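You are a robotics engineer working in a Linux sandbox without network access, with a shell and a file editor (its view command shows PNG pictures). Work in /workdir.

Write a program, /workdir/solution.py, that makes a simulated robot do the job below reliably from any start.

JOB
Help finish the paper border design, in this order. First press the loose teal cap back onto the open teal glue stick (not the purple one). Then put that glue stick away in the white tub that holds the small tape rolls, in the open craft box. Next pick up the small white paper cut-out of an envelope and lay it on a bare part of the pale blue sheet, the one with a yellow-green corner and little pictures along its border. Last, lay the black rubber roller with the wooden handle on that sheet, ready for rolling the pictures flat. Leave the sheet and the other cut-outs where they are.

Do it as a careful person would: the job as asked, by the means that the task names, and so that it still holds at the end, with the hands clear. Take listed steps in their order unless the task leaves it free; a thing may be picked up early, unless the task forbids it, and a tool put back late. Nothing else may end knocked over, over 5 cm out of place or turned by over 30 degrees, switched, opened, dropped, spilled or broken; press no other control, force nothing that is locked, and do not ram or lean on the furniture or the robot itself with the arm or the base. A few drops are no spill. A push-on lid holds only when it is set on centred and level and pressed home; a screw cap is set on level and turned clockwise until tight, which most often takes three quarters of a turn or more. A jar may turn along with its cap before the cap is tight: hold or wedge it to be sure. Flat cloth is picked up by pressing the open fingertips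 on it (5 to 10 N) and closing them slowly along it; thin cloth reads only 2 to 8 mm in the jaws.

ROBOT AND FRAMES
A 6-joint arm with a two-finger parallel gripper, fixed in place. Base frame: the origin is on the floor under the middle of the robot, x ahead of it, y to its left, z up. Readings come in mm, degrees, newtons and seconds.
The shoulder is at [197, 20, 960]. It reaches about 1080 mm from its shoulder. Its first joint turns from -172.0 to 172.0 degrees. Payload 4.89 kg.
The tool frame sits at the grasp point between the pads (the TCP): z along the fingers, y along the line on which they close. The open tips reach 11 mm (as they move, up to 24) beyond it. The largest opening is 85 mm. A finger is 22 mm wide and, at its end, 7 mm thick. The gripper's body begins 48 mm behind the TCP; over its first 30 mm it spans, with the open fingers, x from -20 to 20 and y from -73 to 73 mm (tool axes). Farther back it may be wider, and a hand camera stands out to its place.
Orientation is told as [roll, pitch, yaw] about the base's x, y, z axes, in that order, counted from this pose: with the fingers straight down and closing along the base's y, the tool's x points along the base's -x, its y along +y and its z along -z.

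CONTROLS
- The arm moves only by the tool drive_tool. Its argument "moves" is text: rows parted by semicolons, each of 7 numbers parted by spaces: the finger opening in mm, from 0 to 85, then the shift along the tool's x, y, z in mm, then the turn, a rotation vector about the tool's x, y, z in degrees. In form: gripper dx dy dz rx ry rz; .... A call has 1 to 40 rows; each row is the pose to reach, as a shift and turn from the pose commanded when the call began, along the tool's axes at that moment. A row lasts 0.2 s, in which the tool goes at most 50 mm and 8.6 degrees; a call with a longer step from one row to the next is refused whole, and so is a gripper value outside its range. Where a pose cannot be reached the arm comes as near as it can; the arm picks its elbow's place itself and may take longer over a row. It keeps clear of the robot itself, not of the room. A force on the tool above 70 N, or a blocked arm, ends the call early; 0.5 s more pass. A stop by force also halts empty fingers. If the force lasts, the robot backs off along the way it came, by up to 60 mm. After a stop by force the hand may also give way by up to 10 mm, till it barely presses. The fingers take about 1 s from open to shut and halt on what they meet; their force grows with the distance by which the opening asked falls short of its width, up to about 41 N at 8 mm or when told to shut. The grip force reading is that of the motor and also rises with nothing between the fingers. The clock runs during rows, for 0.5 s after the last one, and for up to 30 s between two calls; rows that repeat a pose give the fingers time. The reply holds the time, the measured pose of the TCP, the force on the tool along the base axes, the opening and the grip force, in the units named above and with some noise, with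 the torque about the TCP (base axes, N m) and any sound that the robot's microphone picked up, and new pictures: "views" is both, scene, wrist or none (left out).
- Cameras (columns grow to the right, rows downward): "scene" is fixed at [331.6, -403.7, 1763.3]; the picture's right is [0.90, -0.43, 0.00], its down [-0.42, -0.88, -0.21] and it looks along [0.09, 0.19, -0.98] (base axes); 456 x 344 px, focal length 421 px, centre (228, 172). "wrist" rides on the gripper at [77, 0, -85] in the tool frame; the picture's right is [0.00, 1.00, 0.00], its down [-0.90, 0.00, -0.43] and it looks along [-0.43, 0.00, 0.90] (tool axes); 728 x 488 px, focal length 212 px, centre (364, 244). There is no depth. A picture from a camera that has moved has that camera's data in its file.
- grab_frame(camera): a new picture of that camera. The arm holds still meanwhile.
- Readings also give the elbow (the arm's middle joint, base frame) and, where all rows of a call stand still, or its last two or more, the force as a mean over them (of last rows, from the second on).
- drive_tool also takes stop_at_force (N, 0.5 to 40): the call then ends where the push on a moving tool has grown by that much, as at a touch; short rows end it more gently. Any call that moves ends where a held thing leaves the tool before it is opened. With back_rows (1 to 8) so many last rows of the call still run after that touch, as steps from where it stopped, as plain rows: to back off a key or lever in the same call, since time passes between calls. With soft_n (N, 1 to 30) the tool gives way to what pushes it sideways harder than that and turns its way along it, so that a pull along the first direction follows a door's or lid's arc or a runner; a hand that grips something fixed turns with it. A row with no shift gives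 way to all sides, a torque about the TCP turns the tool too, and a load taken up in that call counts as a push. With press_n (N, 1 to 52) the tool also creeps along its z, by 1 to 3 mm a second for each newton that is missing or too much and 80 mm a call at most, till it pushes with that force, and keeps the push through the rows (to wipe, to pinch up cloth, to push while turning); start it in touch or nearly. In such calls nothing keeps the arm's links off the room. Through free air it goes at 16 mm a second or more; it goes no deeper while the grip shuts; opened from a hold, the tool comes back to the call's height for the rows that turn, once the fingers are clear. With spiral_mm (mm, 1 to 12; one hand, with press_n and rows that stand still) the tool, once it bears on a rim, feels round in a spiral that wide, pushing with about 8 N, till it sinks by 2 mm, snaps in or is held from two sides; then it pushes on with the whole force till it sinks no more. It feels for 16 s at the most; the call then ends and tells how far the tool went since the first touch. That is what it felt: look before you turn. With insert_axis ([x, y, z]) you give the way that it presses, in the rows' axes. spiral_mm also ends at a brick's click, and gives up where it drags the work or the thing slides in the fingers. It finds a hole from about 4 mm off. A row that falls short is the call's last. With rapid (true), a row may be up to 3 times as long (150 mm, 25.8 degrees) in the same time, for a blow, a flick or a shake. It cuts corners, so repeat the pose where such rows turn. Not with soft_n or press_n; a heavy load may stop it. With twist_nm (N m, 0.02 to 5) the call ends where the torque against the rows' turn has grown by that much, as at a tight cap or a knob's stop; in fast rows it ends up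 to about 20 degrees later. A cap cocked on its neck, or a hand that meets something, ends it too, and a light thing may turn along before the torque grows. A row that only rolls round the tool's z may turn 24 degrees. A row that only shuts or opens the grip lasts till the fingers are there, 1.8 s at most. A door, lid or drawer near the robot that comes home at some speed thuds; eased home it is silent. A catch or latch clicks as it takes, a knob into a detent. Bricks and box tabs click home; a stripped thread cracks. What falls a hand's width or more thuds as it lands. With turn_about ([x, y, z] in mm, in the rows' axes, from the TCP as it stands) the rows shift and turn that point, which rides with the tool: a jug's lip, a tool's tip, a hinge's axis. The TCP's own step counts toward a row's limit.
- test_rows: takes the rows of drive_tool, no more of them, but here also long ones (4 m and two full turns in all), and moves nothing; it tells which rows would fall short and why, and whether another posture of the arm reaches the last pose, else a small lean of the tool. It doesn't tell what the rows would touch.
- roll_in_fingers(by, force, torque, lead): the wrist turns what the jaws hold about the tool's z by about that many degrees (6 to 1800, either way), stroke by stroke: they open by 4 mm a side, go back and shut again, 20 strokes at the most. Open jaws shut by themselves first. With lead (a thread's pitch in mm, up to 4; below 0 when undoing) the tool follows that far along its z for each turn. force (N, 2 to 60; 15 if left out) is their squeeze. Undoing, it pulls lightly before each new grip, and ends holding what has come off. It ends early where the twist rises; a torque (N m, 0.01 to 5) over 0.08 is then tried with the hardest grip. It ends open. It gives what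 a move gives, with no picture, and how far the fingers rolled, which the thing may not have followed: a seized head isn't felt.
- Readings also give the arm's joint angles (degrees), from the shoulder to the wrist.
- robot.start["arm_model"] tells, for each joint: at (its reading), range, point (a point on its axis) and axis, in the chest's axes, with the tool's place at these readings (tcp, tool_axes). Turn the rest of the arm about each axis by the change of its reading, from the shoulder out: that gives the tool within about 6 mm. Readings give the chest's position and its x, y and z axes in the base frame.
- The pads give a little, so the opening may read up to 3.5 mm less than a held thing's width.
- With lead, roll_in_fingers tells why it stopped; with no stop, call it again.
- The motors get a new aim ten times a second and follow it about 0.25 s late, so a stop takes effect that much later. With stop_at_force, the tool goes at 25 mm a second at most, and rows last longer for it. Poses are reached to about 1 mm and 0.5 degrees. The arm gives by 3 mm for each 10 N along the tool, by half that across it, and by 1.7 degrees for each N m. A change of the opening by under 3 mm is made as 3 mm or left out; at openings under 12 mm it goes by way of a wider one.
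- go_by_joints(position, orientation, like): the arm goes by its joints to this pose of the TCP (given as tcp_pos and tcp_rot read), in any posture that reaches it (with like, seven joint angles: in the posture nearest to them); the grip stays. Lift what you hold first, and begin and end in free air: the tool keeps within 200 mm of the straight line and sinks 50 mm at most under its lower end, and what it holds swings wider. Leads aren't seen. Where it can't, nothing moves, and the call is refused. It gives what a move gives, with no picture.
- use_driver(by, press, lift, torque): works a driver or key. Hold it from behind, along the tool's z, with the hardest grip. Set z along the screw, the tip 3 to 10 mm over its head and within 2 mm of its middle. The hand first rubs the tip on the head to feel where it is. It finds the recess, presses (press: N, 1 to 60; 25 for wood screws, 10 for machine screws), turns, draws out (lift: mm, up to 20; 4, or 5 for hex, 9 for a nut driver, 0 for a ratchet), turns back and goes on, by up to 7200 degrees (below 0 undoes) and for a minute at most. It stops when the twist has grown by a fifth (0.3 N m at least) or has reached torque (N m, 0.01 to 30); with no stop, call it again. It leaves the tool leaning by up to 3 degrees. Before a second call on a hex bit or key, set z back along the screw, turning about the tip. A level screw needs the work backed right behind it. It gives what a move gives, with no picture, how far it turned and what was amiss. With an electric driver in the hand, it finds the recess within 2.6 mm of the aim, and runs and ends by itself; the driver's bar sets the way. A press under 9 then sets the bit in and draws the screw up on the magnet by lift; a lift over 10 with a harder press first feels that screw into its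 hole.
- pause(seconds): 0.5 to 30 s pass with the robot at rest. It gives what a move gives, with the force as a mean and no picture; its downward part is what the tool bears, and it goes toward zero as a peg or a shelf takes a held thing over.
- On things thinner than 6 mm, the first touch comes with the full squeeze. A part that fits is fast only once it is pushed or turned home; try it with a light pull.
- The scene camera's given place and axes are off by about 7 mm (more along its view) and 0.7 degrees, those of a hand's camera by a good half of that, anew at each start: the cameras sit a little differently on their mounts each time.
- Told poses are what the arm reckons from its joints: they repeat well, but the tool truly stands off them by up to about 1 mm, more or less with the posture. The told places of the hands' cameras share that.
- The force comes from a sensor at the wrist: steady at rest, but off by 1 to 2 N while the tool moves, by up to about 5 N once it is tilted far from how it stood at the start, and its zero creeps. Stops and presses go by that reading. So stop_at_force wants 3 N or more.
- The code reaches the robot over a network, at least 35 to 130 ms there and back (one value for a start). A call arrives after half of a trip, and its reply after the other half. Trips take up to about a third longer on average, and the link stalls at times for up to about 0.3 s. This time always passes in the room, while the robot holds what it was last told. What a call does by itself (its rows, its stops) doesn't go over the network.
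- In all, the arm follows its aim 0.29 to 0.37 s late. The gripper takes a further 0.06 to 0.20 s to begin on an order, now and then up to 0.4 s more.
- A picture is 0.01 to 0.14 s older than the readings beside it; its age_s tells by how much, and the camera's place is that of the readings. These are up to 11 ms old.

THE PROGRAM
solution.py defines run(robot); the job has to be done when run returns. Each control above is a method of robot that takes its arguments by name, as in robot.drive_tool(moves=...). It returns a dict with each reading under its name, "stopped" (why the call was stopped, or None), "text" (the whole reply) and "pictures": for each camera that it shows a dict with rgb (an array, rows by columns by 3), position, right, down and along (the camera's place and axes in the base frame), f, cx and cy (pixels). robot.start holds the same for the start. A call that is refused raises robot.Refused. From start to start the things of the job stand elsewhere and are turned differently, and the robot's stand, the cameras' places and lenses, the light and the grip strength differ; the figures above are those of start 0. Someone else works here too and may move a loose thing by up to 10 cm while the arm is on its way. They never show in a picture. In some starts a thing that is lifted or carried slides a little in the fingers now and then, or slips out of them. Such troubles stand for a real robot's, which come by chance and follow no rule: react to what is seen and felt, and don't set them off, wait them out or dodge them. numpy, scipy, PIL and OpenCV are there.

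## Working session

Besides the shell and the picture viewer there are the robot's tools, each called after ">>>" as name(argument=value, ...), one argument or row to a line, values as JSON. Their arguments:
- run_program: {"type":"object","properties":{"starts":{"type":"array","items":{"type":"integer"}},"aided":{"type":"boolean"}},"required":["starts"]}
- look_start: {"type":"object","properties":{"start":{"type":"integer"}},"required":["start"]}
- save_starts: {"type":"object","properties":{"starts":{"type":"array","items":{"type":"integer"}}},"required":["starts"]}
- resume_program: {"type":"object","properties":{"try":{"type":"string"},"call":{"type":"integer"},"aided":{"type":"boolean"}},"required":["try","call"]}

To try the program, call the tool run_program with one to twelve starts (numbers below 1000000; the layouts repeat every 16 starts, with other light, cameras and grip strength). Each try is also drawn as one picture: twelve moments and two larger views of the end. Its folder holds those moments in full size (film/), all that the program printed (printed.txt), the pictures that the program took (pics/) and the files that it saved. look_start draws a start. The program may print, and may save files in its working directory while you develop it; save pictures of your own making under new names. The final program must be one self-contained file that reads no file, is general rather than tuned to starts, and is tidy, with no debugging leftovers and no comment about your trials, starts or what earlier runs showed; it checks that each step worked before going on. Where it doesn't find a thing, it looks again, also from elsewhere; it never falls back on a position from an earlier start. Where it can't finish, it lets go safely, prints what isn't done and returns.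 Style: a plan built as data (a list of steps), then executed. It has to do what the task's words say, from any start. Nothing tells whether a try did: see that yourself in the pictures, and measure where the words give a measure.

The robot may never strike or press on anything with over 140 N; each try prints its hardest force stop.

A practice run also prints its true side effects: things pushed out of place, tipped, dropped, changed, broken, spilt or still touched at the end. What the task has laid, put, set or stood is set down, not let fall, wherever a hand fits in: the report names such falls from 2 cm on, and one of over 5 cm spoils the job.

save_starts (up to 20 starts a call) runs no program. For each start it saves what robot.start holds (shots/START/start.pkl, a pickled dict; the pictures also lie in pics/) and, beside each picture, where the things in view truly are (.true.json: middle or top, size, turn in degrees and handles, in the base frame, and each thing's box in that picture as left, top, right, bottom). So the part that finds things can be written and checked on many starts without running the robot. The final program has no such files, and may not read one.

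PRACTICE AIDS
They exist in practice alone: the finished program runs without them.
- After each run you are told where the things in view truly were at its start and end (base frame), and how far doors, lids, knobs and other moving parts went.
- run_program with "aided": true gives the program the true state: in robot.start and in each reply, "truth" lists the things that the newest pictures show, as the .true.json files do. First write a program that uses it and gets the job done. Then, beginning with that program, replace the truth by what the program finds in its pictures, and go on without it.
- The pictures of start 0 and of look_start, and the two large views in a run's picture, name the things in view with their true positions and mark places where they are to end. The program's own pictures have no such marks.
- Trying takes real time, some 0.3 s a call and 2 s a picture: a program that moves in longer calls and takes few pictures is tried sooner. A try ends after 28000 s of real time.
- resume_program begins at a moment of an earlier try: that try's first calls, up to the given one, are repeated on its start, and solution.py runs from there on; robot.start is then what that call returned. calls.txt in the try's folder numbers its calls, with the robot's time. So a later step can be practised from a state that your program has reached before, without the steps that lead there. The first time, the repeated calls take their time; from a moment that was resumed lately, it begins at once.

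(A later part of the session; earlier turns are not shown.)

```bash
cd /workdir; cat src/c_arm.py src/d_plan.py src/z_dev.py; cat build.py
```

```text
# ---------------------------------------------------------------- the arm

class Pose(namedtuple('Pose', 'position angles')):
    """A pose of the TCP.  The yaw is not wrapped: it counts how far the wrist has turned."""

    @classmethod
    def placing(cls, offset, target, angles):
        """The pose that puts a point of the tool frame at `target`."""
        return cls(target - tool_axes(angles) @ offset, np.array(angles, float))

    @property
    def axes(self):
        return tool_axes(self.angles)

    def shifted(self, by):
        return Pose(self.position + by, self.angles)

    def outer(self, offsets):
        """Points of the tool frame in the base frame."""
        return self.position + np.asarray(offsets) @ self.axes.T

    def inner(self, points):
        """Points of the base frame in the tool frame."""
        return (points - self.position) @ self.axes


TIPS = np.array([0.0, 0.0, TIP])


def sideways(direction, dip):
    """Angles at which the fingers point along a heading, `dip` below level, one above the other."""
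    return np.array([90.0 - dip, 0.0, direction - 90.0])


def wrist_allows(yaw, point):
    return abs(swing(point) - yaw) <= WRIST_RANGE


class Arm:
    def __init__(self, robot):
        self.robot, self.reply, self.grip = robot, robot.start, WIDE
        self.pose = Pose(np.array(robot.start['tcp_pos'], float), np.array(robot.start['tcp_rot'], float))
        self.shoulder = robot.start['chest position'][2]
        self.mount = np.zeros(6)
        self.ceiling = max(self.pose.position[2], self.shoulder + 90.0)    # a height at which the way is free
        self.heard = ''

    @property
    def opening(self):
        return self.reply['opening']

    def reaches(self, pose):
        fingers = pose.axes[:, 2]
        wrist = pose.position - HAND_LENGTH * fingers
        plane = swing(wrist)
        link = np.cross(fingers, heading(plane + 90))
        joint = wrist - WRIST_LINK * link / np.linalg.norm(link) - at_height(FIRST_AXIS, self.shoulder)
        return np.hypot(joint @ heading(plane), joint[2]) <= STRETCH

    def upright(self, offset, target, yaw):
        """Like Pose.placing with the fingers down; they lean outward only as far as the reach demands."""
        side = np.radians(outward(target) - yaw)
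        for lean in np.arange(0.0, 50.0, 1.0):
            pose = Pose.placing(offset, target, [lean * np.sin(side), -lean * np.cos(side), yaw])
            if self.reaches(pose):
                return pose
        raise Trouble('a place is out of reach')

    def raised(self, pose, z):
        """The pose lifted to at least that height, and drawn in as far as the reach demands."""
        pose = pose.shifted(max(z - pose.position[2], 0.0) * UP)
        for _ in range(60):
            if not self.reaches(pose):
                pose = pose.shifted(-4.0 * heading(outward(pose.position)))
        return pose

    def between(self, poses, step, turn):
        path, last = [], self.pose
        for pose in poses:
            shift, change = pose.position - last.position, pose.angles - last.angles
            count = int(np.ceil(max(np.linalg.norm(shift) / step, np.abs(change).sum() / turn, 1e-6)))
            path += [Pose(last.position + shift * k / count, last.angles + change * k / count)
                     for k in range(1, count + 1)]
            last = pose
        return path

    def rows(self, path, grip):
        turns = Rotation.from_matrix([self.pose.axes.T @ pose.axes for pose in path]).as_rotvec(degrees=True)
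        return '; '.join(' '.join(f'{value:.2f}' for value in (grip, *self.pose.inner(pose.position), *turn))
                         for pose, turn in zip(path, turns))

    def drive(self, moves, **options):
        try:
            self.reply = self.robot.drive_tool(moves=moves, **options)
        except self.robot.Refused as refusal:
            raise Trouble(f'a move was refused: {refusal}') from refusal
        angles = np.array(self.reply['tcp_rot'], float)
        angles[2] = self.pose.angles[2] + wrap(angles[2] - self.pose.angles[2])
        self.pose = Pose(np.array(self.reply['tcp_pos'], float), angles)
        self.heard += str(self.reply.get('heard') or '')
        return self.reply['stopped']

    def follow(self, poses, step=45.0, turn=8.0, grip=None, look=False, **options):
        """Go through poses.  With stop_at_force, tell whether a touch ended the move; other stops are trouble."""
        self.grip = self.grip if grip is None else grip
        path = self.between(poses, step, turn)
        while path:
            turned = [np.abs(pose.angles - self.pose.angles).sum() for pose in path[:37]]
            count = next((k for k, angle in enumerate(turned) if angle > 120.0), len(turned))
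            part, path = path[:count], path[count:]
            if 'press_n' in options:
                part = [Pose(at_height(pose.position, self.pose.position[2]), pose.angles) for pose in part]
            if not path:
                part += part[-1:] * (2 if look else 1)
            views = 'wrist' if look and not path else 'none'
            stop = self.drive(self.rows(part, self.grip), views=views, **options)
            if stop and 'force' in stop and 'stop_at_force' in options:
                return True
            if stop or 'out of reach' in self.reply['text']:
                raise Trouble(f'a move ended early: {stop or "out of reach"}')
            if np.linalg.norm(self.reply['force']) > 15.0:
                raise Trouble('the hand presses on something')
        return False

    def feel(self, pose, force=4.0, step=5.0):
        """Move slowly; tell whether something was touched on the way."""
        return self.follow([pose], step, stop_at_force=force)

    def jaws(self, *openings, look=False):
        self.grip = openings[-1]
        moves = '; '.join(f'{opening:.1f} 0 0 0 0 0 0' for opening in (*openings, self.grip))
        self.drive(moves, views='wrist' if look else 'none')

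    def press(self, force):
        self.drive('; '.join([f'{self.grip:.1f} 0 0 0 0 0 0'] * 5), views='none', press_n=force)

    def lift(self, by, **options):
        self.follow([self.raised(self.pose, self.pose.position[2] + by)], **options)

    def route(self, pose, over):
        """Poses that lead up to the height `over`, across and down to a pose."""
        return [self.raised(self.pose, over), self.raised(pose, over), pose]

    def travel(self, pose, over=None, **options):
        self.follow(self.route(pose, self.ceiling if over is None else over), **options)

    def can_follow(self, poses):
        path = self.between(poses, 150.0, 40.0)
        try:
            return 'short' not in self.robot.test_rows(moves=self.rows(path, self.grip))['text']
        except self.robot.Refused:
            return False

    @property
    def view(self):
        """The picture of the last move."""
        return View(self.reply, self.mount)

    def look(self, target, distance, yaw, over=None, grip=None):
        """A picture from straight above a point, or as nearly so as the reach allows."""
        pose = self.upright(CAMERA + distance * UP, target, yaw)
        if over is None and apart(pose.position, self.pose.position) < 130.0:
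            over = pose.position[2]
        self.travel(pose, over, grip=grip, look=True)
        return self.view
# ---------------------------------------------------------------- planning

OVERHANG = 18.5           # how far the envelope is slid over the table's edge
FINGER_BACK = 10.0        # how far behind the envelope's middle the sliding fingertips rest


def survey_points(scene, z, parts):
    """Points spread over the part of the table that the scene picture shows within the arm's reach."""
    rgb = np.asarray(scene['rgb'], np.float32)
    excess = blur(rgb[..., 0] - rgb[..., 2], 1.5)
    warm = largest_part(cv2.morphologyEx(np.uint8(excess > 0.6 * np.percentile(excess, 97)), cv2.MORPH_OPEN, disc(4)))
    rows, cols = np.nonzero(cv2.fillConvexPoly(np.zeros(warm.shape, np.uint8),
                                               cv2.convexHull(cv2.findNonZero(np.uint8(warm))), 1))
    flat = np.stack([(cols - scene['cx']) / scene['f'], (rows - scene['cy']) / scene['f'], np.ones(len(rows))], 1)
    rays = flat @ np.array([scene[name] for name in ('right', 'down', 'along')])
    places = np.asarray(scene['position']) + rays * (z - scene['position'][2]) / rays[:, 2:]
    offsets = places[:, :2] - FIRST_AXIS
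    radius, bearing = np.linalg.norm(offsets, axis=1), np.degrees(np.arctan2(offsets[:, 1], offsets[:, 0]))
    near = (radius > 300.0) & (radius < 950.0) & (np.abs(bearing) < 100.0)
    low, high = np.percentile(bearing[near], [3, 97])
    points = []
    for k, middle in enumerate(np.linspace(low + 6.0, high - 10.0, parts)):
        radii = radius[near][np.argsort(np.abs(bearing[near] - middle))[:1500]]
        inner = np.percentile(radii, 3) + 70.0
        pair = [at_height(FIRST_AXIS, z) + r * heading(middle) for r in (min(inner, 640.0), 770.0)]
        points += pair[::-1] if k % 2 else pair
    return points


def hand_room(chart, distance, poses, balls=HAND):
    """The least horizontal gap between the hand, at any of some poses, and what a distance map measures from."""
    return min((chart.grid.read(distance, pose.outer(balls[:, :3])) - balls[:, 3]).min() for pose in poses)


def finger_balls(opening):
    return np.array([[0, side * (opening / 2 + out), z, 14.0] for side in (-1, 1) for out, z in ((4, 10), (22, -20))])


def plan_slide(chart, table, envelope, flat, tall):
    """Poses of the shut fingertips that slide the envelope lengthwise partly over the table's edge.

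    `flat` and `tall` are distance maps of what the envelope and what the hand have to keep clear of.
    """
    step = 5.0
    foot = envelope.centre - table.beyond(envelope.centre) * heading(table.edge.angle)
    low = np.minimum(envelope.centre, foot) - 150.0
    low = envelope.centre - step * np.round((envelope.centre - low) / step)
    grid = Grid(low, np.maximum(envelope.centre, foot) + 150.0, step)
    places, start = grid.points(chart.z), tuple(np.round(grid.cell(envelope.centre)).astype(int))
    aim = OVERHANG - ENVELOPE_LENGTH / 2
    beyond = table.beyond(places)

    def hand(centre, lead, yaw):
        return Pose.placing(TIPS, centre - FINGER_BACK * heading(lead), [0.0, 0.0, yaw])

    def toll(lead, yaw):
        border = rectangle(np.zeros(3), lead, ENVELOPE_LENGTH, ENVELOPE_WIDTH, 4)
        gap = chart.grid.read(flat, places[:, :, None] + border).min(-1)
        balls = hand(np.zeros(3), lead, yaw).outer(HAND[:, :3])
        room = (chart.grid.read(tall, places[:, :, None] + balls) - HAND[:, 3]).min(-1)
        return (1.0 + 40.0 * np.exp(-np.maximum(gap, -6.0) / 4.0) + 300.0 * np.exp(-np.maximum(room, -12.0) / 4.0)
                + 1e4 * (beyond > max(aim + step, table.beyond(envelope.centre) + step)))

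    best = (np.inf, None)
    for lead, side in itertools.product((envelope.angle, envelope.angle + 180.0), (-90.0, 90.0)):
        turn = wrap(table.edge.angle - lead)
        yaw = swing(foot) + wrap(lead + turn + side - swing(foot)) - turn
        if abs(turn) > 125.0 or not (wrist_allows(yaw, envelope.centre) and wrist_allows(yaw + turn, foot)):
            continue
        turns = np.linspace(0.0, turn, 2 + int(abs(turn) / 10.0))
        tolls = np.array([toll(lead + angle, yaw + angle) for angle in turns])
        cost, cells = cheapest_way(tolls, (0, *start), np.abs(beyond - aim) <= step / 2)
        if cost < best[0]:
            way = np.column_stack([grid.place(cells[:, 1:]), turns[cells[:, 0]]])
            way[-1, :2] += (aim - table.beyond(at_height(way[-1], 0.0))) * heading(table.edge.angle)[:2]
            way = ndimage.uniform_filter1d(np.pad(way, ((2, 2), (0, 0)), 'edge'), 5, axis=0, mode='nearest')
            way = np.vstack([way[:-1:2], way[-1:]])
            best = (cost, [hand(at_height(row, chart.z), lead + row[2], yaw + row[2]) for row in way])
    if best[1] is None:
        raise Trouble('there is no way to slide the envelope to the edge')
    return best[1]


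def cheapest_way(tolls, start, goals):
    """The cheapest chain of cells (layer, row, column) from `start` to a goal cell of the last layer."""
    index = np.arange(tolls.size).reshape(tolls.shape)
    sources, targets, weights = [], [], []
    for move in ((1, 0, 0), (0, 1, 0), (0, 0, 1), (0, 1, 1), (0, 1, -1)):
        here, there = (tuple(slice(max(sign * d, 0), size + min(sign * d, 0)) for d, size in zip(move, tolls.shape))
                       for sign in (-1, 1))
        sources.append(index[here].ravel())
        targets.append(index[there].ravel())
        weights.append(np.linalg.norm(move) * (tolls[here] + tolls[there]).ravel() / 2)
    graph = coo_matrix((np.concatenate(weights), (np.concatenate(sources), np.concatenate(targets))),
                       (tolls.size, tolls.size))
    costs, before = dijkstra(graph.tocsr(), False, index[start], return_predecessors=True)
    ends = index[-1][goals]
    chain = [ends[(costs[ends] + 10.0 * tolls.ravel()[ends]).argmin()]]
    while before[chain[-1]] >= 0:
        chain.append(before[chain[-1]])
    return costs[chain[0]], np.column_stack(np.unravel_index(chain[::-1], tolls.shape))


def roller_places(chart, room, tall):
    """Ways to lay the roller on the bare sheet: the rollers, their footprints and the room round each."""
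    cells = chart.grid.points(chart.z + DRUM_RADIUS)[::2, ::2][room[::2, ::2] > 15.0]
    rollers, prints, gaps = [], [], []
    for angle in range(0, 360, 10):
        shape = Roller(np.zeros(3), angle)
        footprints = cells[:, None] + shape.footprint()
        gap = chart.grid.read(room, footprints).min(1)
        gap = np.minimum(gap, chart.grid.read(tall, cells + shape.spine(HANDLE_START + 13.0)) - 110.0)
        for k in np.argsort(-gap)[:60]:
            rollers.append(Roller(cells[k], angle))
            prints.append(footprints[k])
            gaps.append(gap[k])
    return rollers, np.array(prints), np.array(gaps)


def gaps_beside(prints, gaps, spot):
    """The room round each roller when the envelope lies at that spot."""
    reach = np.hypot(ENVELOPE_LENGTH, ENVELOPE_WIDTH) / 2
    return np.minimum(gaps, np.linalg.norm((prints - spot)[..., :2], axis=-1).min(1) - reach)
# ---- development wrapper: records calls and replies for offline replay
import pickle, traceback, inspect
class _Rec:
    def __init__(s,r): s.r=r; s.start=r.start; s.Refused=r.Refused; s.log=[('start',{},r.start,'')]
    def __getattr__(s,n):
        def f(**k):
            who='<'.join(x.function for x in inspect.stack(0)[2:9] if x.function not in('drive','follow','attempt','run','_run','<listcomp>','travel','<module>'))
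            try: r=getattr(s.r,n)(**k)
            except s.r.Refused as e: s.log.append((n,k,str(e),who)); raise
            s.log.append((n,k,r,who)); return r
        return f
_run=run
def run(robot):
    rec=_Rec(robot)
    try: (DEV_RUN if 'DEV_RUN' in globals() else _run)(rec)
    except Exception: print(traceback.format_exc()[-900:])
    finally: pickle.dump(rec.log,open('log.pkl','wb'))
import glob,sys
final='final' in sys.argv
fs=sorted(glob.glob('/workdir/src/[a-y]_*.py'))
src='\n\n'.join(open(f).read() for f in fs)
if final: src=''.join(l for l in src.splitlines(True) if 'DEBUG' not in l)
else:
    for a in sys.argv[1:]: src+='\n'+open(a).read()
    src+='\n'+open('/workdir/src/z_dev.py').read()
compile(src,'solution.py','exec'); open('/workdir/solution.py','w').write(src); print(len(src.splitlines()),'lines')
```

```bash
cd /workdir; cat src/e_job.py
```

```text
# ---------------------------------------------------------------- the job

AT_HANDLE = 38.0          # opening of the jaws beside the roller's handle

Held = namedtuple('Held', 'name width body foot angles offsets', defaults=(None,) * 4)


class Job:
    """The actions of the plan.  Each one looks first, acts, and raises Trouble unless it worked."""

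    def __init__(self, robot):
        self.robot, self.arm = robot, Arm(robot)
        self.z = self.table = self.chart = self.sheet = self.held = None
        self.views, self.places, self.surveys = [], {}, 0
        self.way = self.roller_goal = None
        self.cap_is_on = False

    # ------------------------------------------------------------ looking

    def survey(self):
        """Picture the table from above; each further survey looks from other places."""
        arm = self.arm
        z = arm.ceiling - 320.0 if self.z is None else self.z
        points = survey_points(self.robot.start['pictures']['scene'], z, 3 + self.surveys % 2)
        points = min(points, points[::-1], key=lambda way: apart(way[0], arm.pose.position))
        distance = (405.0, 350.0, 330.0)[self.surveys % 3]
        self.views = [arm.look(point, distance, 0.6 * outward(point), grip=None if self.held else WIDE)
                      for point in points]
        self.surveys += 1
        if self.z is None:
            self.z = calibrate(self.views, arm.mount, find_table_height(self.views), False)
            arm.ceiling = self.z + 235.0
        self.draw_chart()

    def draw_chart(self):
        self.table = find_table(self.views, self.z)
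        self.chart = Chart(self.views, self.table, self.z)

    def calibrate_camera(self):
        """Turn the camera over the small things, touch the bare table, and fit the camera's mount."""
        arm, chart = self.arm, self.chart
        scraps = cv2.morphologyEx(np.uint8(chart.clutter), cv2.MORPH_TOPHAT, disc(22)) > 0
        points, tall = chart.grid.points(self.z), chart.distance(chart.tall)
        handy = self.table.holds(points, 120.0) & (np.linalg.norm(points[..., :2] - FIRST_AXIS, axis=-1) < 780.0)
        variety = blur(cv2.Canny(255 * np.uint8(scraps), 50, 150), 30.0)
        middle = points[np.unravel_index((variety * (handy & (tall > 150.0))).argmax(), tall.shape)]
        for turn in (-115.0, 0.0, 115.0):
            arm.travel(Pose(middle + 150.0 * UP, np.array([0.0, 0.0, swing(middle) + turn])),
                       None if turn < 0 else self.z + 150.0, look=True)
            self.views.append(arm.view)
        self.z = calibrate(self.views, arm.mount, self.z, False)
        self.draw_chart()
        spot = self.bare_spot(middle, 45.0, 140.0)
        pose = Pose.placing(TIPS, spot, arm.pose.angles)
        arm.travel(pose.shifted(24.0 * UP), self.z + 130.0, grip=0.0)
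        if not arm.feel(pose.shifted(-24.0 * UP), 3.0, 3.0):
            raise Trouble('the table is not where the pictures put it')
        self.z = arm.pose.position[2] - TIP - 0.2
        arm.ceiling = self.z + 235.0
        arm.lift(110.0, grip=WIDE)
        calibrate(self.views, arm.mount, self.z, True)
        self.draw_chart()

    def tall_things(self, chart):
        """Distances from what the hand could knock over; the teal stick counts where it now stands."""
        stick = self.places.get('glue stick')
        return chart.distance(chart.tall | (chart.covered(stick.body(), 4.0) if stick else False))

    def bare_spot(self, near, gap, headroom):
        """The place on bare table nearest to a point, with that gap to all things and more to tall ones."""
        chart = self.chart
        points = chart.grid.points(self.z)
        taken = chart.clutter | ~self.table.holds(points, 40.0)
        if self.places.get('roller'):
            taken |= chart.covered(self.places['roller'].footprint(), 5.0)
        lack = np.maximum(gap - chart.distance(taken), 0) + np.maximum(headroom - self.tall_things(chart), 0)
        lack += np.maximum(np.linalg.norm(points[..., :2] - FIRST_AXIS, axis=-1) - 820.0, 0)
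        return points[np.unravel_index((np.linalg.norm(points - near, axis=-1) + 20 * lack).argmin(), lack.shape)]

    def look_about(self, point, distance, spread):
        """Two pictures from either side of a point, from where nothing tall hides it."""
        chart, point = self.chart, at_height(point, self.z)
        tall = chart.distance(chart.tall & ~chart.covered(point[None], 26.0))

        def clear_sight(turn):
            line = point + np.outer([-70.0, -45.0, 45.0, 70.0], heading(outward(point) + turn + 90))
            return min(chart.grid.read(tall, line).min(), 15.0) - 0.05 * abs(turn)

        yaw = outward(point) + max(range(-75, 76, 15), key=clear_sight)
        sides = sorted((point + side * spread * heading(yaw + 90) for side in (-1, 1)),
                       key=lambda side: apart(side, self.arm.pose.position))
        grip = None if self.held else WIDE
        return [self.arm.look(sides[0], distance, yaw, grip=grip),
                self.arm.look(sides[1], distance, yaw, self.arm.pose.position[2], grip)]

    def locate(self, name, guess, close_look):
        """Find a thing: where it was last seen, where the survey suggests, and then in new surveys."""
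        for attempt in range(4):
            if attempt > 1:
                self.survey()
            if attempt:
                points = guess()[:3]
            else:
                points = [self.places[name][0]] if self.places.get(name) else []
            for point in points:
                found = close_look(point)
                if found and apart(found[0], point) > 45.0:
                    found = close_look(found[0])
                if found:
                    self.places[name] = found
                    return found
        self.places.pop(name, None)
        raise Trouble(f'the {name} is nowhere to be seen')

    def locate_rod(self, name, length, other=None):
        def pick_from(views, grid, least):
            rods = find_rods(views, grid, self.z, length, least)
            return [rod for rod in rods if not other or apart(rod.centre, other.centre) > 22.0]

        def guess():
            rods = pick_from(self.views, self.chart.grid, 0.15)
            return [rod.centre for k, rod in enumerate(rods)
                    if all(apart(rod.centre, better.centre) > 30.0 for better in rods[:k])]

        def close_look(point):
            views = self.look_about(point, *((200.0, 80.0) if length == CAP_HEIGHT else (260.0, 140.0)))
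            rod = next(iter(pick_from(views, Grid.around(point, 150.0, 2.0), 0.35)), None)
            return settle_rod(views, rod) if rod and rod.standing and length != STICK_HEIGHT else rod

        return self.locate(name, guess, close_look)

    def note_roller(self):
        """Note where the roller lies, to keep clear of it."""
        self.places['roller'] = find_roller(self.views, self.chart.grid, self.z, self.chart.top)

    # ------------------------------------------------------------ holding

    def roomy_yaw(self, point, opening, wish, own_radius=0.0):
        """The yaw nearest to `wish` at which the open fingers have room beside a point."""
        chart = self.chart
        others = chart.tall & (np.linalg.norm(chart.grid.points(0.0)[..., :2] - point[:2], axis=-1) > own_radius)
        distance = chart.distance(others)

        def merit(yaw):
            room = hand_room(chart, distance, [Pose(point, np.array([0.0, 0.0, yaw]))], finger_balls(opening))
            return min(room, 25.0) - 0.03 * abs(yaw - wish)

        return max((yaw for yaw in wish + np.arange(-180.0, 181.0, 5.0) if wrist_allows(yaw, point)), key=merit)

    def check_grip(self):
        if abs(self.arm.opening - self.held.width) > max(0.17 * self.held.width, 0.8):
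            name, self.held = self.held.name, None
            raise Trouble(f'the {name} is not in the fingers')

    def take_standing(self, name, rod, yaw, depth):
        """Grip a standing cap or stick with the fingertips that far below its top, and note how it is held."""
        arm = self.arm
        for _ in range(2):
            top = at_height(rod.centre, self.z + rod.length)
            hover = arm.upright(TIPS, top + 14.0 * UP, yaw)
            arm.travel(hover, hover.position[2] + 25.0, grip=50.0, look=True)
            seen = settle_rod([arm.view], rod, True)
            if share_within(arm.view, 'teal', seen.body()) < 0.3:
                raise Trouble(f'the {name} has been moved')
            rod, shift = seen, apart(seen.centre, rod.centre)
            if shift < 4.0:
                break
        if arm.feel(arm.upright(TIPS, at_height(rod.centre, self.z + rod.length - depth), yaw)):
            raise Trouble(f'the fingers met something beside the {name}')
        arm.jaws(30.0, 10.0, look=True)
        self.held = Held(name, 2 * ROD_RADIUS)
        self.check_grip()
        rod = settle_rod([arm.view], rod._replace(centre=at_height(arm.pose.outer(TIPS), rod.centre[2])), True)
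        self.held = self.held._replace(body=arm.pose.inner(rod.body()), angles=arm.pose.angles,
                                       foot=arm.pose.inner(at_height(rod.centre, self.z)),
                                       offsets=end_offsets(arm.view, rod.body()))

    def holding(self, target, yaw, tilt=0.0):
        """The pose at which the foot of the held cap or stick is at `target`."""
        return Pose.placing(self.held.foot, target, [self.held.angles[0], self.held.angles[1] + tilt, yaw])

    def slide_in_fingers(self):
        """By how many pixels the held thing's ends have moved since it was gripped."""
        self.check_grip()
        return end_offsets(self.arm.view, self.arm.pose.outer(self.held.body)) - self.held.offsets

    def set_down(self, spot):
        """Stand the held cap or stick on a spot, let go and rise."""
        arm = self.arm
        yaw = np.clip(arm.pose.angles[2], swing(spot) - WRIST_RANGE, swing(spot) + WRIST_RANGE)
        arm.travel(self.holding(spot + 30.0 * UP, yaw), arm.pose.position[2])
        arm.feel(self.holding(spot - 12.0 * UP, yaw), 3.0, 3.0)
        self.let_go(44.0)

    def let_go(self, opening):
        self.arm.jaws(self.held.width + 4.0, opening)
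        self.held = None
        self.arm.lift(45.0, step=15.0)

    # ------------------------------------------------------------ the cap

    def find_open_stick(self):
        if self.cap_is_on:
            return
        stick = self.locate_rod('glue stick', STICK_HEIGHT)
        if not stick.standing:
            raise Trouble('the glue stick has fallen over')

    def take_cap(self):
        if self.cap_is_on:
            return
        cap = self.locate_rod('cap', CAP_HEIGHT, self.places['glue stick'])
        if not cap.standing:
            raise Trouble('the cap lies on its side')
        self.take_standing('cap', cap, self.roomy_yaw(cap.centre, 50.0, outward(cap.centre), 22.0), 19.0)

    def see_neck(self):
        """The middle of the open stick's top, seen from straight above, and the yaw for work there."""
        arm = self.arm
        for attempt in range(4):
            stick = self.places['glue stick']
            neck = at_height(stick.centre, self.z + STICK_HEIGHT)
            yaw = self.roomy_yaw(neck, 50.0, arm.pose.angles[2], 24.0)
            found = centre_of_neck(arm.look(neck, 152.0, yaw, over=neck[2] + 67.0), neck)
            self.check_grip()
            if found is None:
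                self.find_open_stick()
                continue
            self.places['glue stick'] = stick._replace(centre=at_height(found, stick.centre[2]))
            if apart(found, neck) < 5.0:
                return found, yaw
        raise Trouble("the glue stick's top cannot be made out")

    def set_cap_on(self):
        """Hook the tilted cap over the stick's neck and level it as it sinks."""
        if self.cap_is_on:
            return
        arm = self.arm
        entry = [(3.5, 4.0, 16), (3.5, 0.8, 16), (3.5, 0.8, 16), (1.0, 0.8, 16), (-2.0, 0.8, 16), (-2.0, 0.0, 13),
                 (-2.0, -0.7, 10), (-2.0, -1.5, 7), (-2.0, -2.5, 4), (-1.5, -4.0, 1), (0.0, -6.0, 0), (0.0, -8.0, 0)]
        arm.lift(20.0, step=10.0)
        for ahead, aside in ((0, 0), (0, 0), (0, 1.3), (0, -1.3), (1.3, 0), (-1.3, 0)):
            neck, yaw = self.see_neck()
            if np.abs(self.slide_in_fingers()).max() > 1.6:
                self.regrip_cap(neck)
                continue
            neck = neck + ahead * heading(yaw) + aside * heading(yaw + 90)

            def tilted(back, up, tilt):
                return self.holding(neck - back * heading(yaw) + up * UP, yaw, -tilt)

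            arm.follow([tilted(3.5, 32.0, 16), tilted(3.5, 9.0, 16)], step=25.0)
            arm.follow([tilted(3.5, 8.0, 16)])
            arm.follow([tilted(*waypoint) for waypoint in entry], stop_at_force=4.0)
            self.check_grip()
            if arm.pose.outer(self.held.foot)[2] < neck[2] - 5.5:
                arm.heard = ''
                arm.feel(tilted(0.0, -17.0, 0), 12.0, 2.0)
                self.places['cap'], self.cap_is_on = None, True
                self.let_go(44.0)
                return
            arm.lift(20.0, step=5.0)
        raise Trouble('the cap does not go onto the neck')

    def regrip_cap(self, near):
        """The cap has slid in the fingers: stand it on the table and take it afresh."""
        spot = self.bare_spot(near, 32.0, 95.0)
        self.set_down(spot)
        self.places['cap'] = Rod(spot + CAP_HEIGHT / 2 * UP, UP, CAP_HEIGHT)
        self.take_cap()
        self.arm.lift(20.0, step=10.0)

    def press_cap(self):
        """Press on the cap's top with the shut fingertips until it snaps home."""
        arm = self.arm
        top = at_height(self.places['glue stick'].centre, self.z + CAPPED_HEIGHT)
        pose = arm.upright(TIPS, top, arm.pose.angles[2])

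        def excess():
            """By how much the cap's top stands higher than that of a capped stick."""
            if not arm.feel(pose.shifted(-5.0 * UP), 3.0, 2.0):
                self.cap_is_on = False
                raise Trouble('the cap is not on the stick')
            return arm.pose.position[2] - pose.position[2]

        arm.travel(pose.shifted(22.0 * UP), pose.position[2] + 22.0, grip=0.0)
        arm.jaws(0.0)
        excess()
        for force in (15.0, 28.0, 40.0, 52.0):
            if 'snap' not in arm.heard:
                arm.press(force)
        arm.lift(25.0, step=4.0)
        if 'snap' not in arm.heard and excess() > 1.2:
            raise Trouble('the cap has not snapped home')
        arm.lift(20.0)
        self.places['glue stick'] = Rod(top - CAPPED_HEIGHT / 2 * UP, UP, CAPPED_HEIGHT)

    # ------------------------------------------------------------ the tub

    def find_tub(self):
        def guess():
            return find_rings(self.views, self.chart.grid, self.z, 'navy', 1.0, 0.05, 3)

        def close_look(point):
            view = self.arm.look(at_height(point, self.z), 250.0, outward(point), over=self.z + 165.0,
< truncated lines 306-326 >
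...)
        self.check_grip()
        if arm.pose.outer(self.held.foot)[2] > spot[2] + 8.0:
            raise Trouble("the glue stick met something above the tub's floor")
        self.let_go(42.0)
        self.places['glue stick'] = Rod(spot + CAPPED_HEIGHT / 2 * UP, UP, CAPPED_HEIGHT)

    def check_stick(self):
        stick = self.places['glue stick']
        view = self.arm.look(stick.centre, 215.0, self.arm.pose.angles[2], grip=WIDE)
        if share_within(view, 'teal', stick.body()) < 0.3:
            raise Trouble('the glue stick does not stand in the tub')

    # ------------------------------------------------------------ the envelope

    def find_sheet(self):
        """Find the sheet's bare part, and a spot on it for the envelope that leaves room for the roller."""
        if self.sheet:
            return
        for attempt in range(3):
            if attempt:
                self.survey()
            bare = self.chart.bare_sheet()
            if bare is not None:
                break
        else:
            raise Trouble('the sheet is nowhere to be seen')
        chart = self.chart
        room = -chart.distance(bare)
        rollers, prints, gaps = roller_places(chart, room, chart.distance(chart.tall))
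        spots = chart.grid.points(self.z)[::3, ::3][room[::3, ::3] > min(36.0, room.max() - 6.0)]
        spot = max(spots, key=lambda spot: min(chart.grid.read(room, spot)[0] - 33.0,
                                               gaps_beside(prints, gaps, spot).max()))
        self.sheet = Sheet(chart, room, spot, rollers, prints, gaps)

    def find_envelope(self):
        def guess():
            found = find_envelope(self.views, self.chart.grid, self.z)
            return [found.centre] if found else []

        def close_look(point):
            view = self.arm.look(point, 235.0, np.clip(self.arm.pose.angles[2], swing(point) - 90, swing(point) + 90),
                                 grip=WIDE)
            return find_envelope([view], Grid.around(point, 150.0, 1.0), self.z)

        return self.locate('envelope', guess, close_look)

    def slide_envelope(self):
        """Slide the envelope under the shut fingertips until its end juts over the table's edge."""
        arm = self.arm
        for _ in range(4):
            envelope = self.find_envelope()
            if self.table.beyond(envelope.centre) > -60.0:
                self.see_edge(arm.view, envelope.centre)
            jut = self.table.beyond(envelope.centre) + ENVELOPE_LENGTH / 2
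            if abs(jut - OVERHANG) < 3.5 and abs(wrap(envelope.angle - self.table.edge.angle, 180.0)) < 12.0:
                return
            path = self.way_to_edge(envelope)
            arm.travel(path[0].shifted(45.0 * UP), self.z + 150.0, grip=40.0, look=True)
            if not self.still_there(envelope):
                continue
            arm.follow([path[0].shifted(10.0 * UP)], grip=0.0)
            arm.jaws(0.0)
            if not arm.feel(path[0].shifted(-6.0 * UP), 3.0, 3.0):
                raise Trouble('the fingertips do not reach the envelope')
            arm.follow(path, step=12.0, turn=6.0, press_n=4.0)
            arm.lift(25.0, step=8.0)
            self.places['envelope'] = Flat(at_height(path[-1].position, self.z), self.table.edge.angle)
        raise Trouble('the envelope does not come to the edge')

    def still_there(self, envelope):
        """Whether the last picture shows white paper all over the envelope's place."""
        view = self.arm.view
        inside, outside = (view.sample(view.blue, rectangle(*envelope, ENVELOPE_LENGTH - less, ENVELOPE_WIDTH - less, 6)[None])
                           for less in (8.0, -8.0))
        return np.mean(inside - outside > 0.08) > 0.6

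    def see_edge(self, view, near):
        table = self.table
        edge = find_edge(view, near - table.beyond(near) * heading(table.edge.angle), table.edge.angle)
        if edge:
            shift = (edge.centre - table.edge.centre) @ heading(table.edge.angle + 90)
            self.table = table._replace(edge=edge, sides=np.subtract(table.sides, shift))

    def way_to_edge(self, envelope):
        """Picture the way from the envelope to the table's edge afresh, and plan the slide."""
        arm, table = self.arm, self.table
        inward = -heading(table.edge.angle)
        foot = envelope.centre + table.beyond(envelope.centre) * inward
        views = [arm.view]
        if apart(foot, envelope.centre) > 60.0:
            across = heading(table.edge.angle + 90)
            middle = (foot + envelope.centre) / 2
            for point in (middle + 70.0 * across, middle - 70.0 * across, foot + 50.0 * inward):
                views.append(arm.look(point, 260.0, arm.pose.angles[2], over=self.z + 175.0))
            self.see_edge(views[-1], foot)
            self.way = Chart(views, self.table, self.z)
        chart = self.way if len(views) > 1 else Chart(views + self.views, self.table, self.z)
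        clutter = chart.clutter & ~chart.covered(rectangle(*envelope, ENVELOPE_LENGTH, ENVELOPE_WIDTH), 6.0)
        if self.places.get('roller'):
            clutter |= chart.covered(self.places['roller'].footprint(), 0.0)
        return plan_slide(chart, self.table, envelope, chart.distance(clutter), self.tall_things(chart))

    def take_envelope(self):
        """Take the jutting end by its faces, from the side."""
        arm, envelope, edge = self.arm, self.places['envelope'], self.table.edge
        tips = envelope.centre + (6.0 - self.table.beyond(envelope.centre)) * heading(edge.angle) + 4.0 * UP
        for swivel in (15.0, 0.0, 25.0, -12.0, 35.0, -25.0):
            grasp = Pose.placing(TIPS, tips, sideways(wrap(edge.angle + 180.0) + swivel, 10.0))
            ready = grasp.shifted(-40.0 * grasp.axes[:, 2])
            high = ready.shifted(150.0 * UP)
            way = [Pose(high.position, grasp.angles * [0, 0, 1]), high, ready]
            if arm.can_follow(way + [grasp]):
                break
        else:
            raise Trouble('the arm cannot come at the envelope from the side')
        arm.follow(way, grip=24.0)
        if arm.feel(grasp):
            raise Trouble('the fingers met something at the edge')
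        arm.jaws(18.0, 12.0, 0.0)
        self.held = Held('envelope', 1.4)
        self.check_grip()
        arm.lift(25.0, step=8.0)
        self.check_grip()

    def lay_envelope(self):
        arm, sheet = self.arm, self.sheet
        chart = sheet.chart
        others = self.tall_things(chart)
        others = np.minimum(others, chart.distance(chart.clutter & (sheet.room < -45.0)))
        steep = Pose(arm.pose.position + 130.0 * UP, sideways(arm.pose.angles[2] + 90.0, 38.0))

        def release(direction):
            return Pose.placing(TIPS, sheet.spot - 16.0 * heading(direction) + 13.5 * UP, sideways(direction, 38.0))

        def merit(direction):
            poses = [release(direction), release(direction).shifted(-40.0 * heading(direction))]
            return min(hand_room(chart, others, poses), 70.0) - 0.1 * abs(direction - steep.angles[2] - 90.0)

        for direction in sorted(outward(sheet.spot) + np.arange(-75.0, 76.0, 15.0), key=merit, reverse=True):
            pose = release(direction)
            way = [steep, Pose(at_height(pose.position, steep.position[2]), pose.angles), pose.shifted(18.0 * UP)]
            if arm.can_follow(way + [pose, pose.shifted(-40.0 * heading(direction))]):
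                break
        else:
            raise Trouble('the arm cannot bring the envelope to the sheet')
        arm.follow(way, step=35.0)
        self.check_grip()
        arm.feel(pose, 3.0, 4.0)
        arm.jaws(12.0, 12.0)
        self.held = None
        arm.follow([arm.pose.shifted(-38.0 * heading(direction))], step=6.0)
        high = arm.raised(arm.pose, self.z + 170.0)
        arm.follow([high, Pose(high.position, high.angles * [0, 0, 1])])
        self.places['envelope'] = Flat(sheet.spot, direction)

    def check_envelope(self):
        spot = self.places['envelope'].centre
        view = self.arm.look(spot, 250.0, outward(spot), over=self.z + 165.0, grip=WIDE)
        envelope = find_envelope([view], Grid.around(spot, 110.0, 1.0), self.z, False)
        if not envelope or self.sheet.chart.grid.read(self.sheet.room, envelope.centre)[0] < 15.0:
            raise Trouble('the envelope does not lie on the bare part of the sheet')
        self.places['envelope'] = envelope

    # ------------------------------------------------------------ the roller

    def find_roller(self, yaw=None):
        def guess():
            found = find_roller(self.views, self.chart.grid, self.z, self.chart.top)
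            return [found.drum] if found else []

        def close_look(point):
            known = self.places.get('roller')
            middle = known.spine(CROSSBAR) if known and apart(known.drum, point) < 5.0 else point
            aim = (280.0, outward(point)) if yaw is None else (215.0, yaw)
            view = self.arm.look(at_height(middle, self.z), *aim, grip=WIDE)
            grid = Grid.around(point, 170.0, 2.0)
            return find_roller([view], grid, self.z, self.table.holds(grid.points(self.z), -25.0))

        return self.locate('roller', guess, close_look)

    def plan_roller(self, roller):
        """A grasp on the handle, next to the frame; where the roller is to lie; and the turn between them."""
        arm, sheet, chart = self.arm, self.sheet, self.chart
        tall = chart.distance(chart.tall & ~chart.covered(roller.drum_body(), 14.0))
        gaps = gaps_beside(sheet.prints, sheet.gaps, self.places['envelope'].centre)
        options = []
        for distance, flip in itertools.product((HANDLE_START + 12.0, HANDLE_START + 28.0), (0.0, 180.0)):
            point = roller.spine(distance)
            yaw = swing(point) + wrap(roller.angle + flip - swing(point))
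            lean = np.radians(np.abs(arm.upright(TIPS - 8.0 * UP, point, yaw).angles[:2]))
            dip = (point[2] - self.z - 2.5 - np.sin(lean) @ [AT_HANDLE / 2 + 7.0, 11.0]) / np.cos(lean).prod()
            grasp = arm.upright(TIPS - min(dip, 10.0) * UP, point, yaw)
            room = min(hand_room(chart, tall, [grasp]), 15.0)
            for goal, gap in zip(sheet.rollers, gaps):
                turn = swing(goal.drum) + wrap(yaw + goal.angle - roller.angle - swing(goal.drum)) - yaw
                if gap > gaps.max() - 12.0 and wrist_allows(yaw, point) and wrist_allows(yaw + turn, goal.spine(distance)):
                    options.append((gap + 2 * room - 0.02 * abs(turn) - 0.5 * distance - 0.04 * flip, grasp, goal, turn))
        if not options:
            raise Trouble('the wrist cannot turn the roller onto the sheet')
        return max(options, key=lambda option: option[0])[1:]

    def take_roller(self):
        arm, roller = self.arm, self.find_roller()
        for _ in range(4):
            earlier, roller = roller, self.find_roller(self.plan_roller(roller)[0].angles[2])
            if apart(earlier.spine(HANDLE_START), roller.spine(HANDLE_START)) < 6.0:
                break
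        grasp, goal, turn = self.plan_roller(roller)
        arm.travel(grasp.shifted(-45.0 * grasp.axes[:, 2]), self.z + 130.0, grip=AT_HANDLE, look=True)
        if share_within(arm.view, 'dark', roller.drum_body()) < 0.85:
            raise Trouble('the roller has been moved')
        if arm.feel(grasp):
            raise Trouble('the fingers met something beside the handle')
        arm.jaws(26.0, 0.0, look=True)
        self.held = Held('roller', 2 * HANDLE_RADIUS - 1.0, foot=arm.pose.inner(roller.drum))
        self.check_grip()
        self.roller_goal = goal, Pose.placing(self.held.foot, goal.drum, arm.pose.angles + turn * UP)

    def lay_roller(self):
        arm = self.arm
        goal, pose = self.roller_goal
        arm.lift(30.0, step=10.0, look=True)
        self.check_grip()
        arm.travel(pose.shifted(45.0 * UP), self.z + 165.0, step=35.0, look=True)
        self.check_grip()
        arm.feel(pose.shifted(-0.5 * UP), 16.0, 3.0)
        self.let_go(AT_HANDLE)
        self.places['roller'] = goal

    def check_roller(self):
        goal, sheet = self.places['roller'], self.sheet
        view = self.arm.look(at_height(goal.spine(55.0), self.z), 300.0, self.arm.pose.angles[2], grip=WIDE)
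        roller = find_roller([view], Grid.around(goal.drum, 120.0, 2.0), self.z)
        if not roller or sheet.chart.grid.read(sheet.room, roller.footprint()).min() < -25.0:
            raise Trouble('the roller does not lie on the sheet')
        self.places['roller'] = roller

    # ------------------------------------------------------------ after trouble, and at the end

    def clear_hand(self):
        """Rise clear of everything, with the fingers down."""
        arm = self.arm
        if self.held and arm.opening < 0.6 * self.held.width:
            self.held = None
        if abs(arm.pose.angles[0]) > 60.0:
            if not self.held:
                arm.jaws(24.0)
            arm.follow([arm.pose.shifted(-35.0 * arm.pose.axes[:, 2] * [1, 1, 0])], step=10.0)
        if self.held and self.held.body is not None:
            arm.follow([arm.raised(arm.pose, self.z + 170.0)], step=15.0)
            self.set_down(self.bare_spot(at_height(arm.pose.position, self.z), 35.0, 95.0))
        if not self.held and arm.grip < 30.0 < arm.opening + 15.0:
            arm.jaws(arm.opening + 14.0)
        high = arm.raised(arm.pose, arm.ceiling)
        arm.follow([high, arm.raised(Pose(high.position, high.angles * [0, 0, 1]), arm.ceiling)], step=30.0)


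Sheet = namedtuple('Sheet', 'chart room spot rollers prints gaps')
Step = namedtuple('Step', 'goal tries actions')

PLAN = [
    Step('look over the table', 2, [Job.survey, Job.calibrate_camera, Job.note_roller]),
    Step('press the cap onto the teal glue stick', 5,
         [Job.find_open_stick, Job.take_cap, Job.set_cap_on, Job.press_cap]),
    Step('put the glue stick in the tape tub', 4, [Job.find_tub, Job.take_stick, Job.stand_in_tub, Job.check_stick]),
    Step('lay the envelope on the sheet', 4,
         [Job.find_sheet, Job.slide_envelope, Job.take_envelope, Job.lay_envelope, Job.check_envelope]),
    Step('lay the roller on the sheet', 4, [Job.take_roller, Job.lay_roller, Job.check_roller]),
]


def attempt(job, actions):
    """Run actions in order; tell whether all of them worked."""
    try:
        for action in actions:
            action(job)
    except Trouble as trouble:
        print(f'Trouble: {trouble}.')
        return False
    return True


def run(robot):
    job = Job(robot)
    for number, step in enumerate(PLAN):
        for _ in range(step.tries):
            if attempt(job, step.actions):
                print(f'Done: {step.goal}.')
                break
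            attempt(job, [Job.clear_hand])
        else:
            print('Not done: ' + '; '.join(later.goal for later in PLAN[number:]) + '.')
            return
    attempt(job, [Job.clear_hand])
```

```bash
cd /workdir; sed -n 298,335p src/e_job.py; cat rp.py lg.py sl.py dev.py m.py dev_once.py; ls runs; ls runs/017*/ | head -30
```

```text
    # ------------------------------------------------------------ the tub

    def find_tub(self):
        def guess():
            return find_rings(self.views, self.chart.grid, self.z, 'navy', 1.0, 0.05, 3)

        def close_look(point):
            view = self.arm.look(at_height(point, self.z), 250.0, outward(point), over=self.z + 165.0,
                                 grip=None if self.held else WIDE)
            return find_tub([view], point, self.z)

        return self.locate('tub', guess, close_look)

    def take_stick(self):
        stick = self.locate_rod('glue stick', CAPPED_HEIGHT)
        if not stick.standing:
            raise Trouble('the glue stick has fallen over')
        self.take_standing('glue stick', stick, self.roomy_yaw(stick.centre, 50.0, self.arm.pose.angles[2], 24.0), 35.0)

    def stand_in_tub(self):
        arm, tub = self.arm, self.places['tub']
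        spot = free_spot(tub)
        yaw = swing(spot) + wrap(angle_of(spot - tub.centre) - swing(spot))
        yaw = yaw if wrist_allows(yaw, spot) else swing(spot)
        hover = self.holding(spot + (TUB_RIM + 8.0) * UP, yaw)
        arm.follow([Pose(at_height(arm.pose.position, hover.position[2]), arm.pose.angles)], step=15.0)
        arm.follow([hover], step=25.0, look=True)
        if DEBUG or 1: print('   slide', self.slide_in_fingers())
        arm.feel(self.holding(spot - 6.0 * UP, yaw), 3.0)
        self.check_grip()
        if arm.pose.outer(self.held.foot)[2] > spot[2] + 8.0:
            raise Trouble("the glue stick met something above the tub's floor")
        self.let_go(42.0)
        self.places['glue stick'] = Rod(spot + CAPPED_HEIGHT / 2 * UP, UP, CAPPED_HEIGHT)

    def check_stick(self):
        stick = self.places['glue stick']
        view = self.arm.look(stick.centre, 215.0, self.arm.pose.angles[2], grip=WIDE)
"""replay a recorded run through the current code; raises End at call `upto`"""
from dev import *
import lg
class End(BaseException): pass
class Fake:
    class Refused(Exception): pass
    def __init__(s,run,upto=None): s.L=lg.load(run); s.start=s.L[0][2]; s.i=0; s.upto=upto or len(s.L)-1
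    def __getattr__(s,n):
        def f(**k):
            if s.i>=s.upto: raise End()
            s.i+=1; m,kk,r,_=s.L[s.i]
            if m!=n: print('DIVERGED',s.i,m,n); raise End()
            if isinstance(r,str): raise s.Refused(r)
            return r
        return f
def replay(run,upto=None):
    f=Fake(run,upto); jobs=[]; J=S.Job.__init__
    def init(self,r): J(self,r); jobs.append(self)
    S.Job.__init__=init
    try: S.run(f)
    except End: pass
    finally: S.Job.__init__=J
    return jobs[0],f.L
def view(job,L,i): return S.View(L[i][2],job.arm.mount)
def pics(L,who): return [i for i,(n,k,r,w) in enumerate(L) if who in w and isinstance(r,dict) and r.get('pictures',{}).get('wrist')]
def crop(v,p,h=60,sc=3,layer=None,bodies=()):
    c=v.project(p).astype(int); im=v.rgb if layer is None else np.clip(np.dstack([layer]*3)*255,0,255).astype(np.uint8)
    im=np.pad(im,((400,400),(400,400),(0,0))); c=np.clip(c,-300,[1000,800])
    im=cv2.resize(im[c[1]-h+400:c[1]+h+400,c[0]-h+400:c[0]+h+400],None,fx=sc,fy=sc,interpolation=cv2.INTER_CUBIC)
    for b in bodies:
        for q in S.outline(v,b)[0]: cv2.circle(im,tuple(((q-c+h+.5)*sc).astype(int)),1,(255,0,0),-1)
    return im
import pickle,sys,numpy as np
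def load(run): return pickle.load(open(f'/workdir/runs/{run}/log.pkl','rb'))
if __name__=='__main__':
    L=load(sys.argv[1]); a=int(sys.argv[2]) if len(sys.argv)>2 else 0; b=int(sys.argv[3]) if len(sys.argv)>3 else len(L)
    for i,(n,k,r,who) in list(enumerate(L))[a:b]:
        if isinstance(r,str): print(i,n,'REFUSED',r[:100]); continue
        if n=='test_rows': print(i,n,r['text'][:80]); continue
        ex={x:y for x,y in k.items() if x not in('moves','views')}
        oth={x:r[x] for x in r if x not in ('clock','tcp_pos','tcp_rot','force','ft_torque','opening','finger_force','joint angles','elbow','chest position','chest axes','stopped','text','pictures','truth','arm_model','mean force') and not x.startswith(('joints allow','stopped in'))}
        print(i,f"{r['clock']:.0f}s",np.round(r['tcp_pos'],1).tolist(),np.round(r['tcp_rot']).astype(int).tolist(),'F',np.round(r['force']).astype(int).tolist(),'o',r['opening'],'g',round(r['finger_force']),'P' if r.get('pictures') else '',(r.get('stopped') or '')[:50],ex or '',str(oth)[:90] if oth else '',who[:40])
import lg,sys,numpy as np
for run in sys.argv[1:]:
    L=lg.load(run); print(run)
    for i,(n,k,r,w) in enumerate(L):
        if isinstance(r,dict) and 'left the tool' in (r.get('stopped') or ''):
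            for j in (i-2,i-1,i):
                q=L[j][2]
                if 'tcp_pos' in q: print('  ',j,round(q['clock'],1),np.round(q['tcp_pos']).astype(int).tolist(),np.round(q['tcp_rot']).astype(int).tolist(),q['force'],q['ft_torque'],'o',q['opening'],'g',round(q['finger_force']),(q['stopped'] or '')[:18],q.get('heard',''),L[j][3][:22])
import pickle, numpy as np, cv2, glob, time, sys, types
def module():
    src=''.join(open(f).read()+'\n\n' for f in sorted(glob.glob('/workdir/src/[a-y]_*.py')))
    m=types.ModuleType('S'); open('/tmp/S.py','w').write(src); exec(compile(src,'/tmp/S.py','exec'),m.__dict__); return m
S=module()
STARTS=[1,2,4,7,9,10,13,14]
def things(l):
    t=l.get('truth') or []; return t['things'] if isinstance(t,dict) else t
def data(s,cal=True):
    L=pickle.load(open(f'/workdir/runs/012_start{s}/log.pkl','rb')); mount=np.zeros(6); V={}; T={}
    for l in L:
        if l.get('pictures'): V.setdefault(l['tag'],[]).append(S.View(l,mount))
        if l['tag']=='touch': T['touch']=l
        for t in things(l): T.setdefault(t['name'],[]); T[t['name']]+=[t] if t not in T[t['name']] else []
    o=np.array(T['envelope cut-out'][0]['centre'])-[715,-304,750]; o[2]=0
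    if cal: mount[:]=pickle.load(open('/workdir/v/mounts.pkl','rb'))[s]
    return V,T,o,mount
def show(out,ims,cols,sc=1):
    r=[]
    for im in ims:
        im=np.nan_to_num(np.asarray(im))
        if im.dtype!=np.uint8: im=np.clip(im*255,0,255).astype(np.uint8)
        if im.ndim==2: im=np.dstack([im]*3)
        r.append(cv2.resize(im,None,fx=sc,fy=sc,interpolation=cv2.INTER_CUBIC if sc>1 else cv2.INTER_AREA) if sc!=1 else im)
    H=max(i.shape[0] for i in r)+2;W=max(i.shape[1] for i in r)+2
    o=np.full((-(-len(r)//cols)*H,cols*W,3),90,np.uint8)
    for k,i in enumerate(r): o[k//cols*H:k//cols*H+i.shape[0],k%cols*W:k%cols*W+i.shape[1]]=i
    cv2.imwrite(out,o[...,::-1])
import sys, cv2, numpy as np
# m.py out cols scale files...
out,cols,sc=sys.argv[1],int(sys.argv[2]),float(sys.argv[3])
ims=[]
for f in sys.argv[4:]:
    crop=None
    if '@' in f: f,c=f.split('@'); crop=list(map(int,c.split(',')))
    im=cv2.imread(f)
    if crop: im=im[crop[1]:crop[3],crop[0]:crop[2]]
    im=cv2.resize(im,None,fx=sc,fy=sc,interpolation=cv2.INTER_CUBIC if sc>=1 else cv2.INTER_AREA)
    cv2.putText(im,'/'.join(f.split('/')[-3:]).replace('pics/','').replace('.png',''),(4,14),0,.45,(0,255,0),1)
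    ims.append(im)
H=max(i.shape[0] for i in ims);W=max(i.shape[1] for i in ims)
rows=(len(ims)+cols-1)//cols
o=np.zeros((rows*H,cols*W,3),np.uint8)
for k,i in enumerate(ims): o[k//cols*H:k//cols*H+i.shape[0],k%cols*W:k%cols*W+i.shape[1]]=i
cv2.imwrite(out,o)

PLAN=[s._replace(tries=min(s.tries,2)) for s in PLAN]
DEBUG=False
002_start0
003_start0
004_start0
005_start0
006_start0
007_start0
008_start0
009_start0
010_start0
011_start0
012_start1
012_start10
012_start13
012_start14
012_start2
012_start4
012_start7
012_start9
013_start0
013_start1
014_start0
014_start1
015_start0
015_start2
016_start0
016_start2
017_start1
017_start2
017_start3
017_start4
017_start5
017_start6
017_start7
017_start8
runs/017_start1/:
calls.txt
film
film.png
log.pkl
pics
printed.txt
solution.py

runs/017_start2/:
calls.txt
film
film.png
log.pkl
pics
printed.txt
solution.py

runs/017_start3/:
calls.txt
film
film.png
log.pkl
pics
printed.txt
solution.py

runs/017_start4/:
calls.txt
film
```

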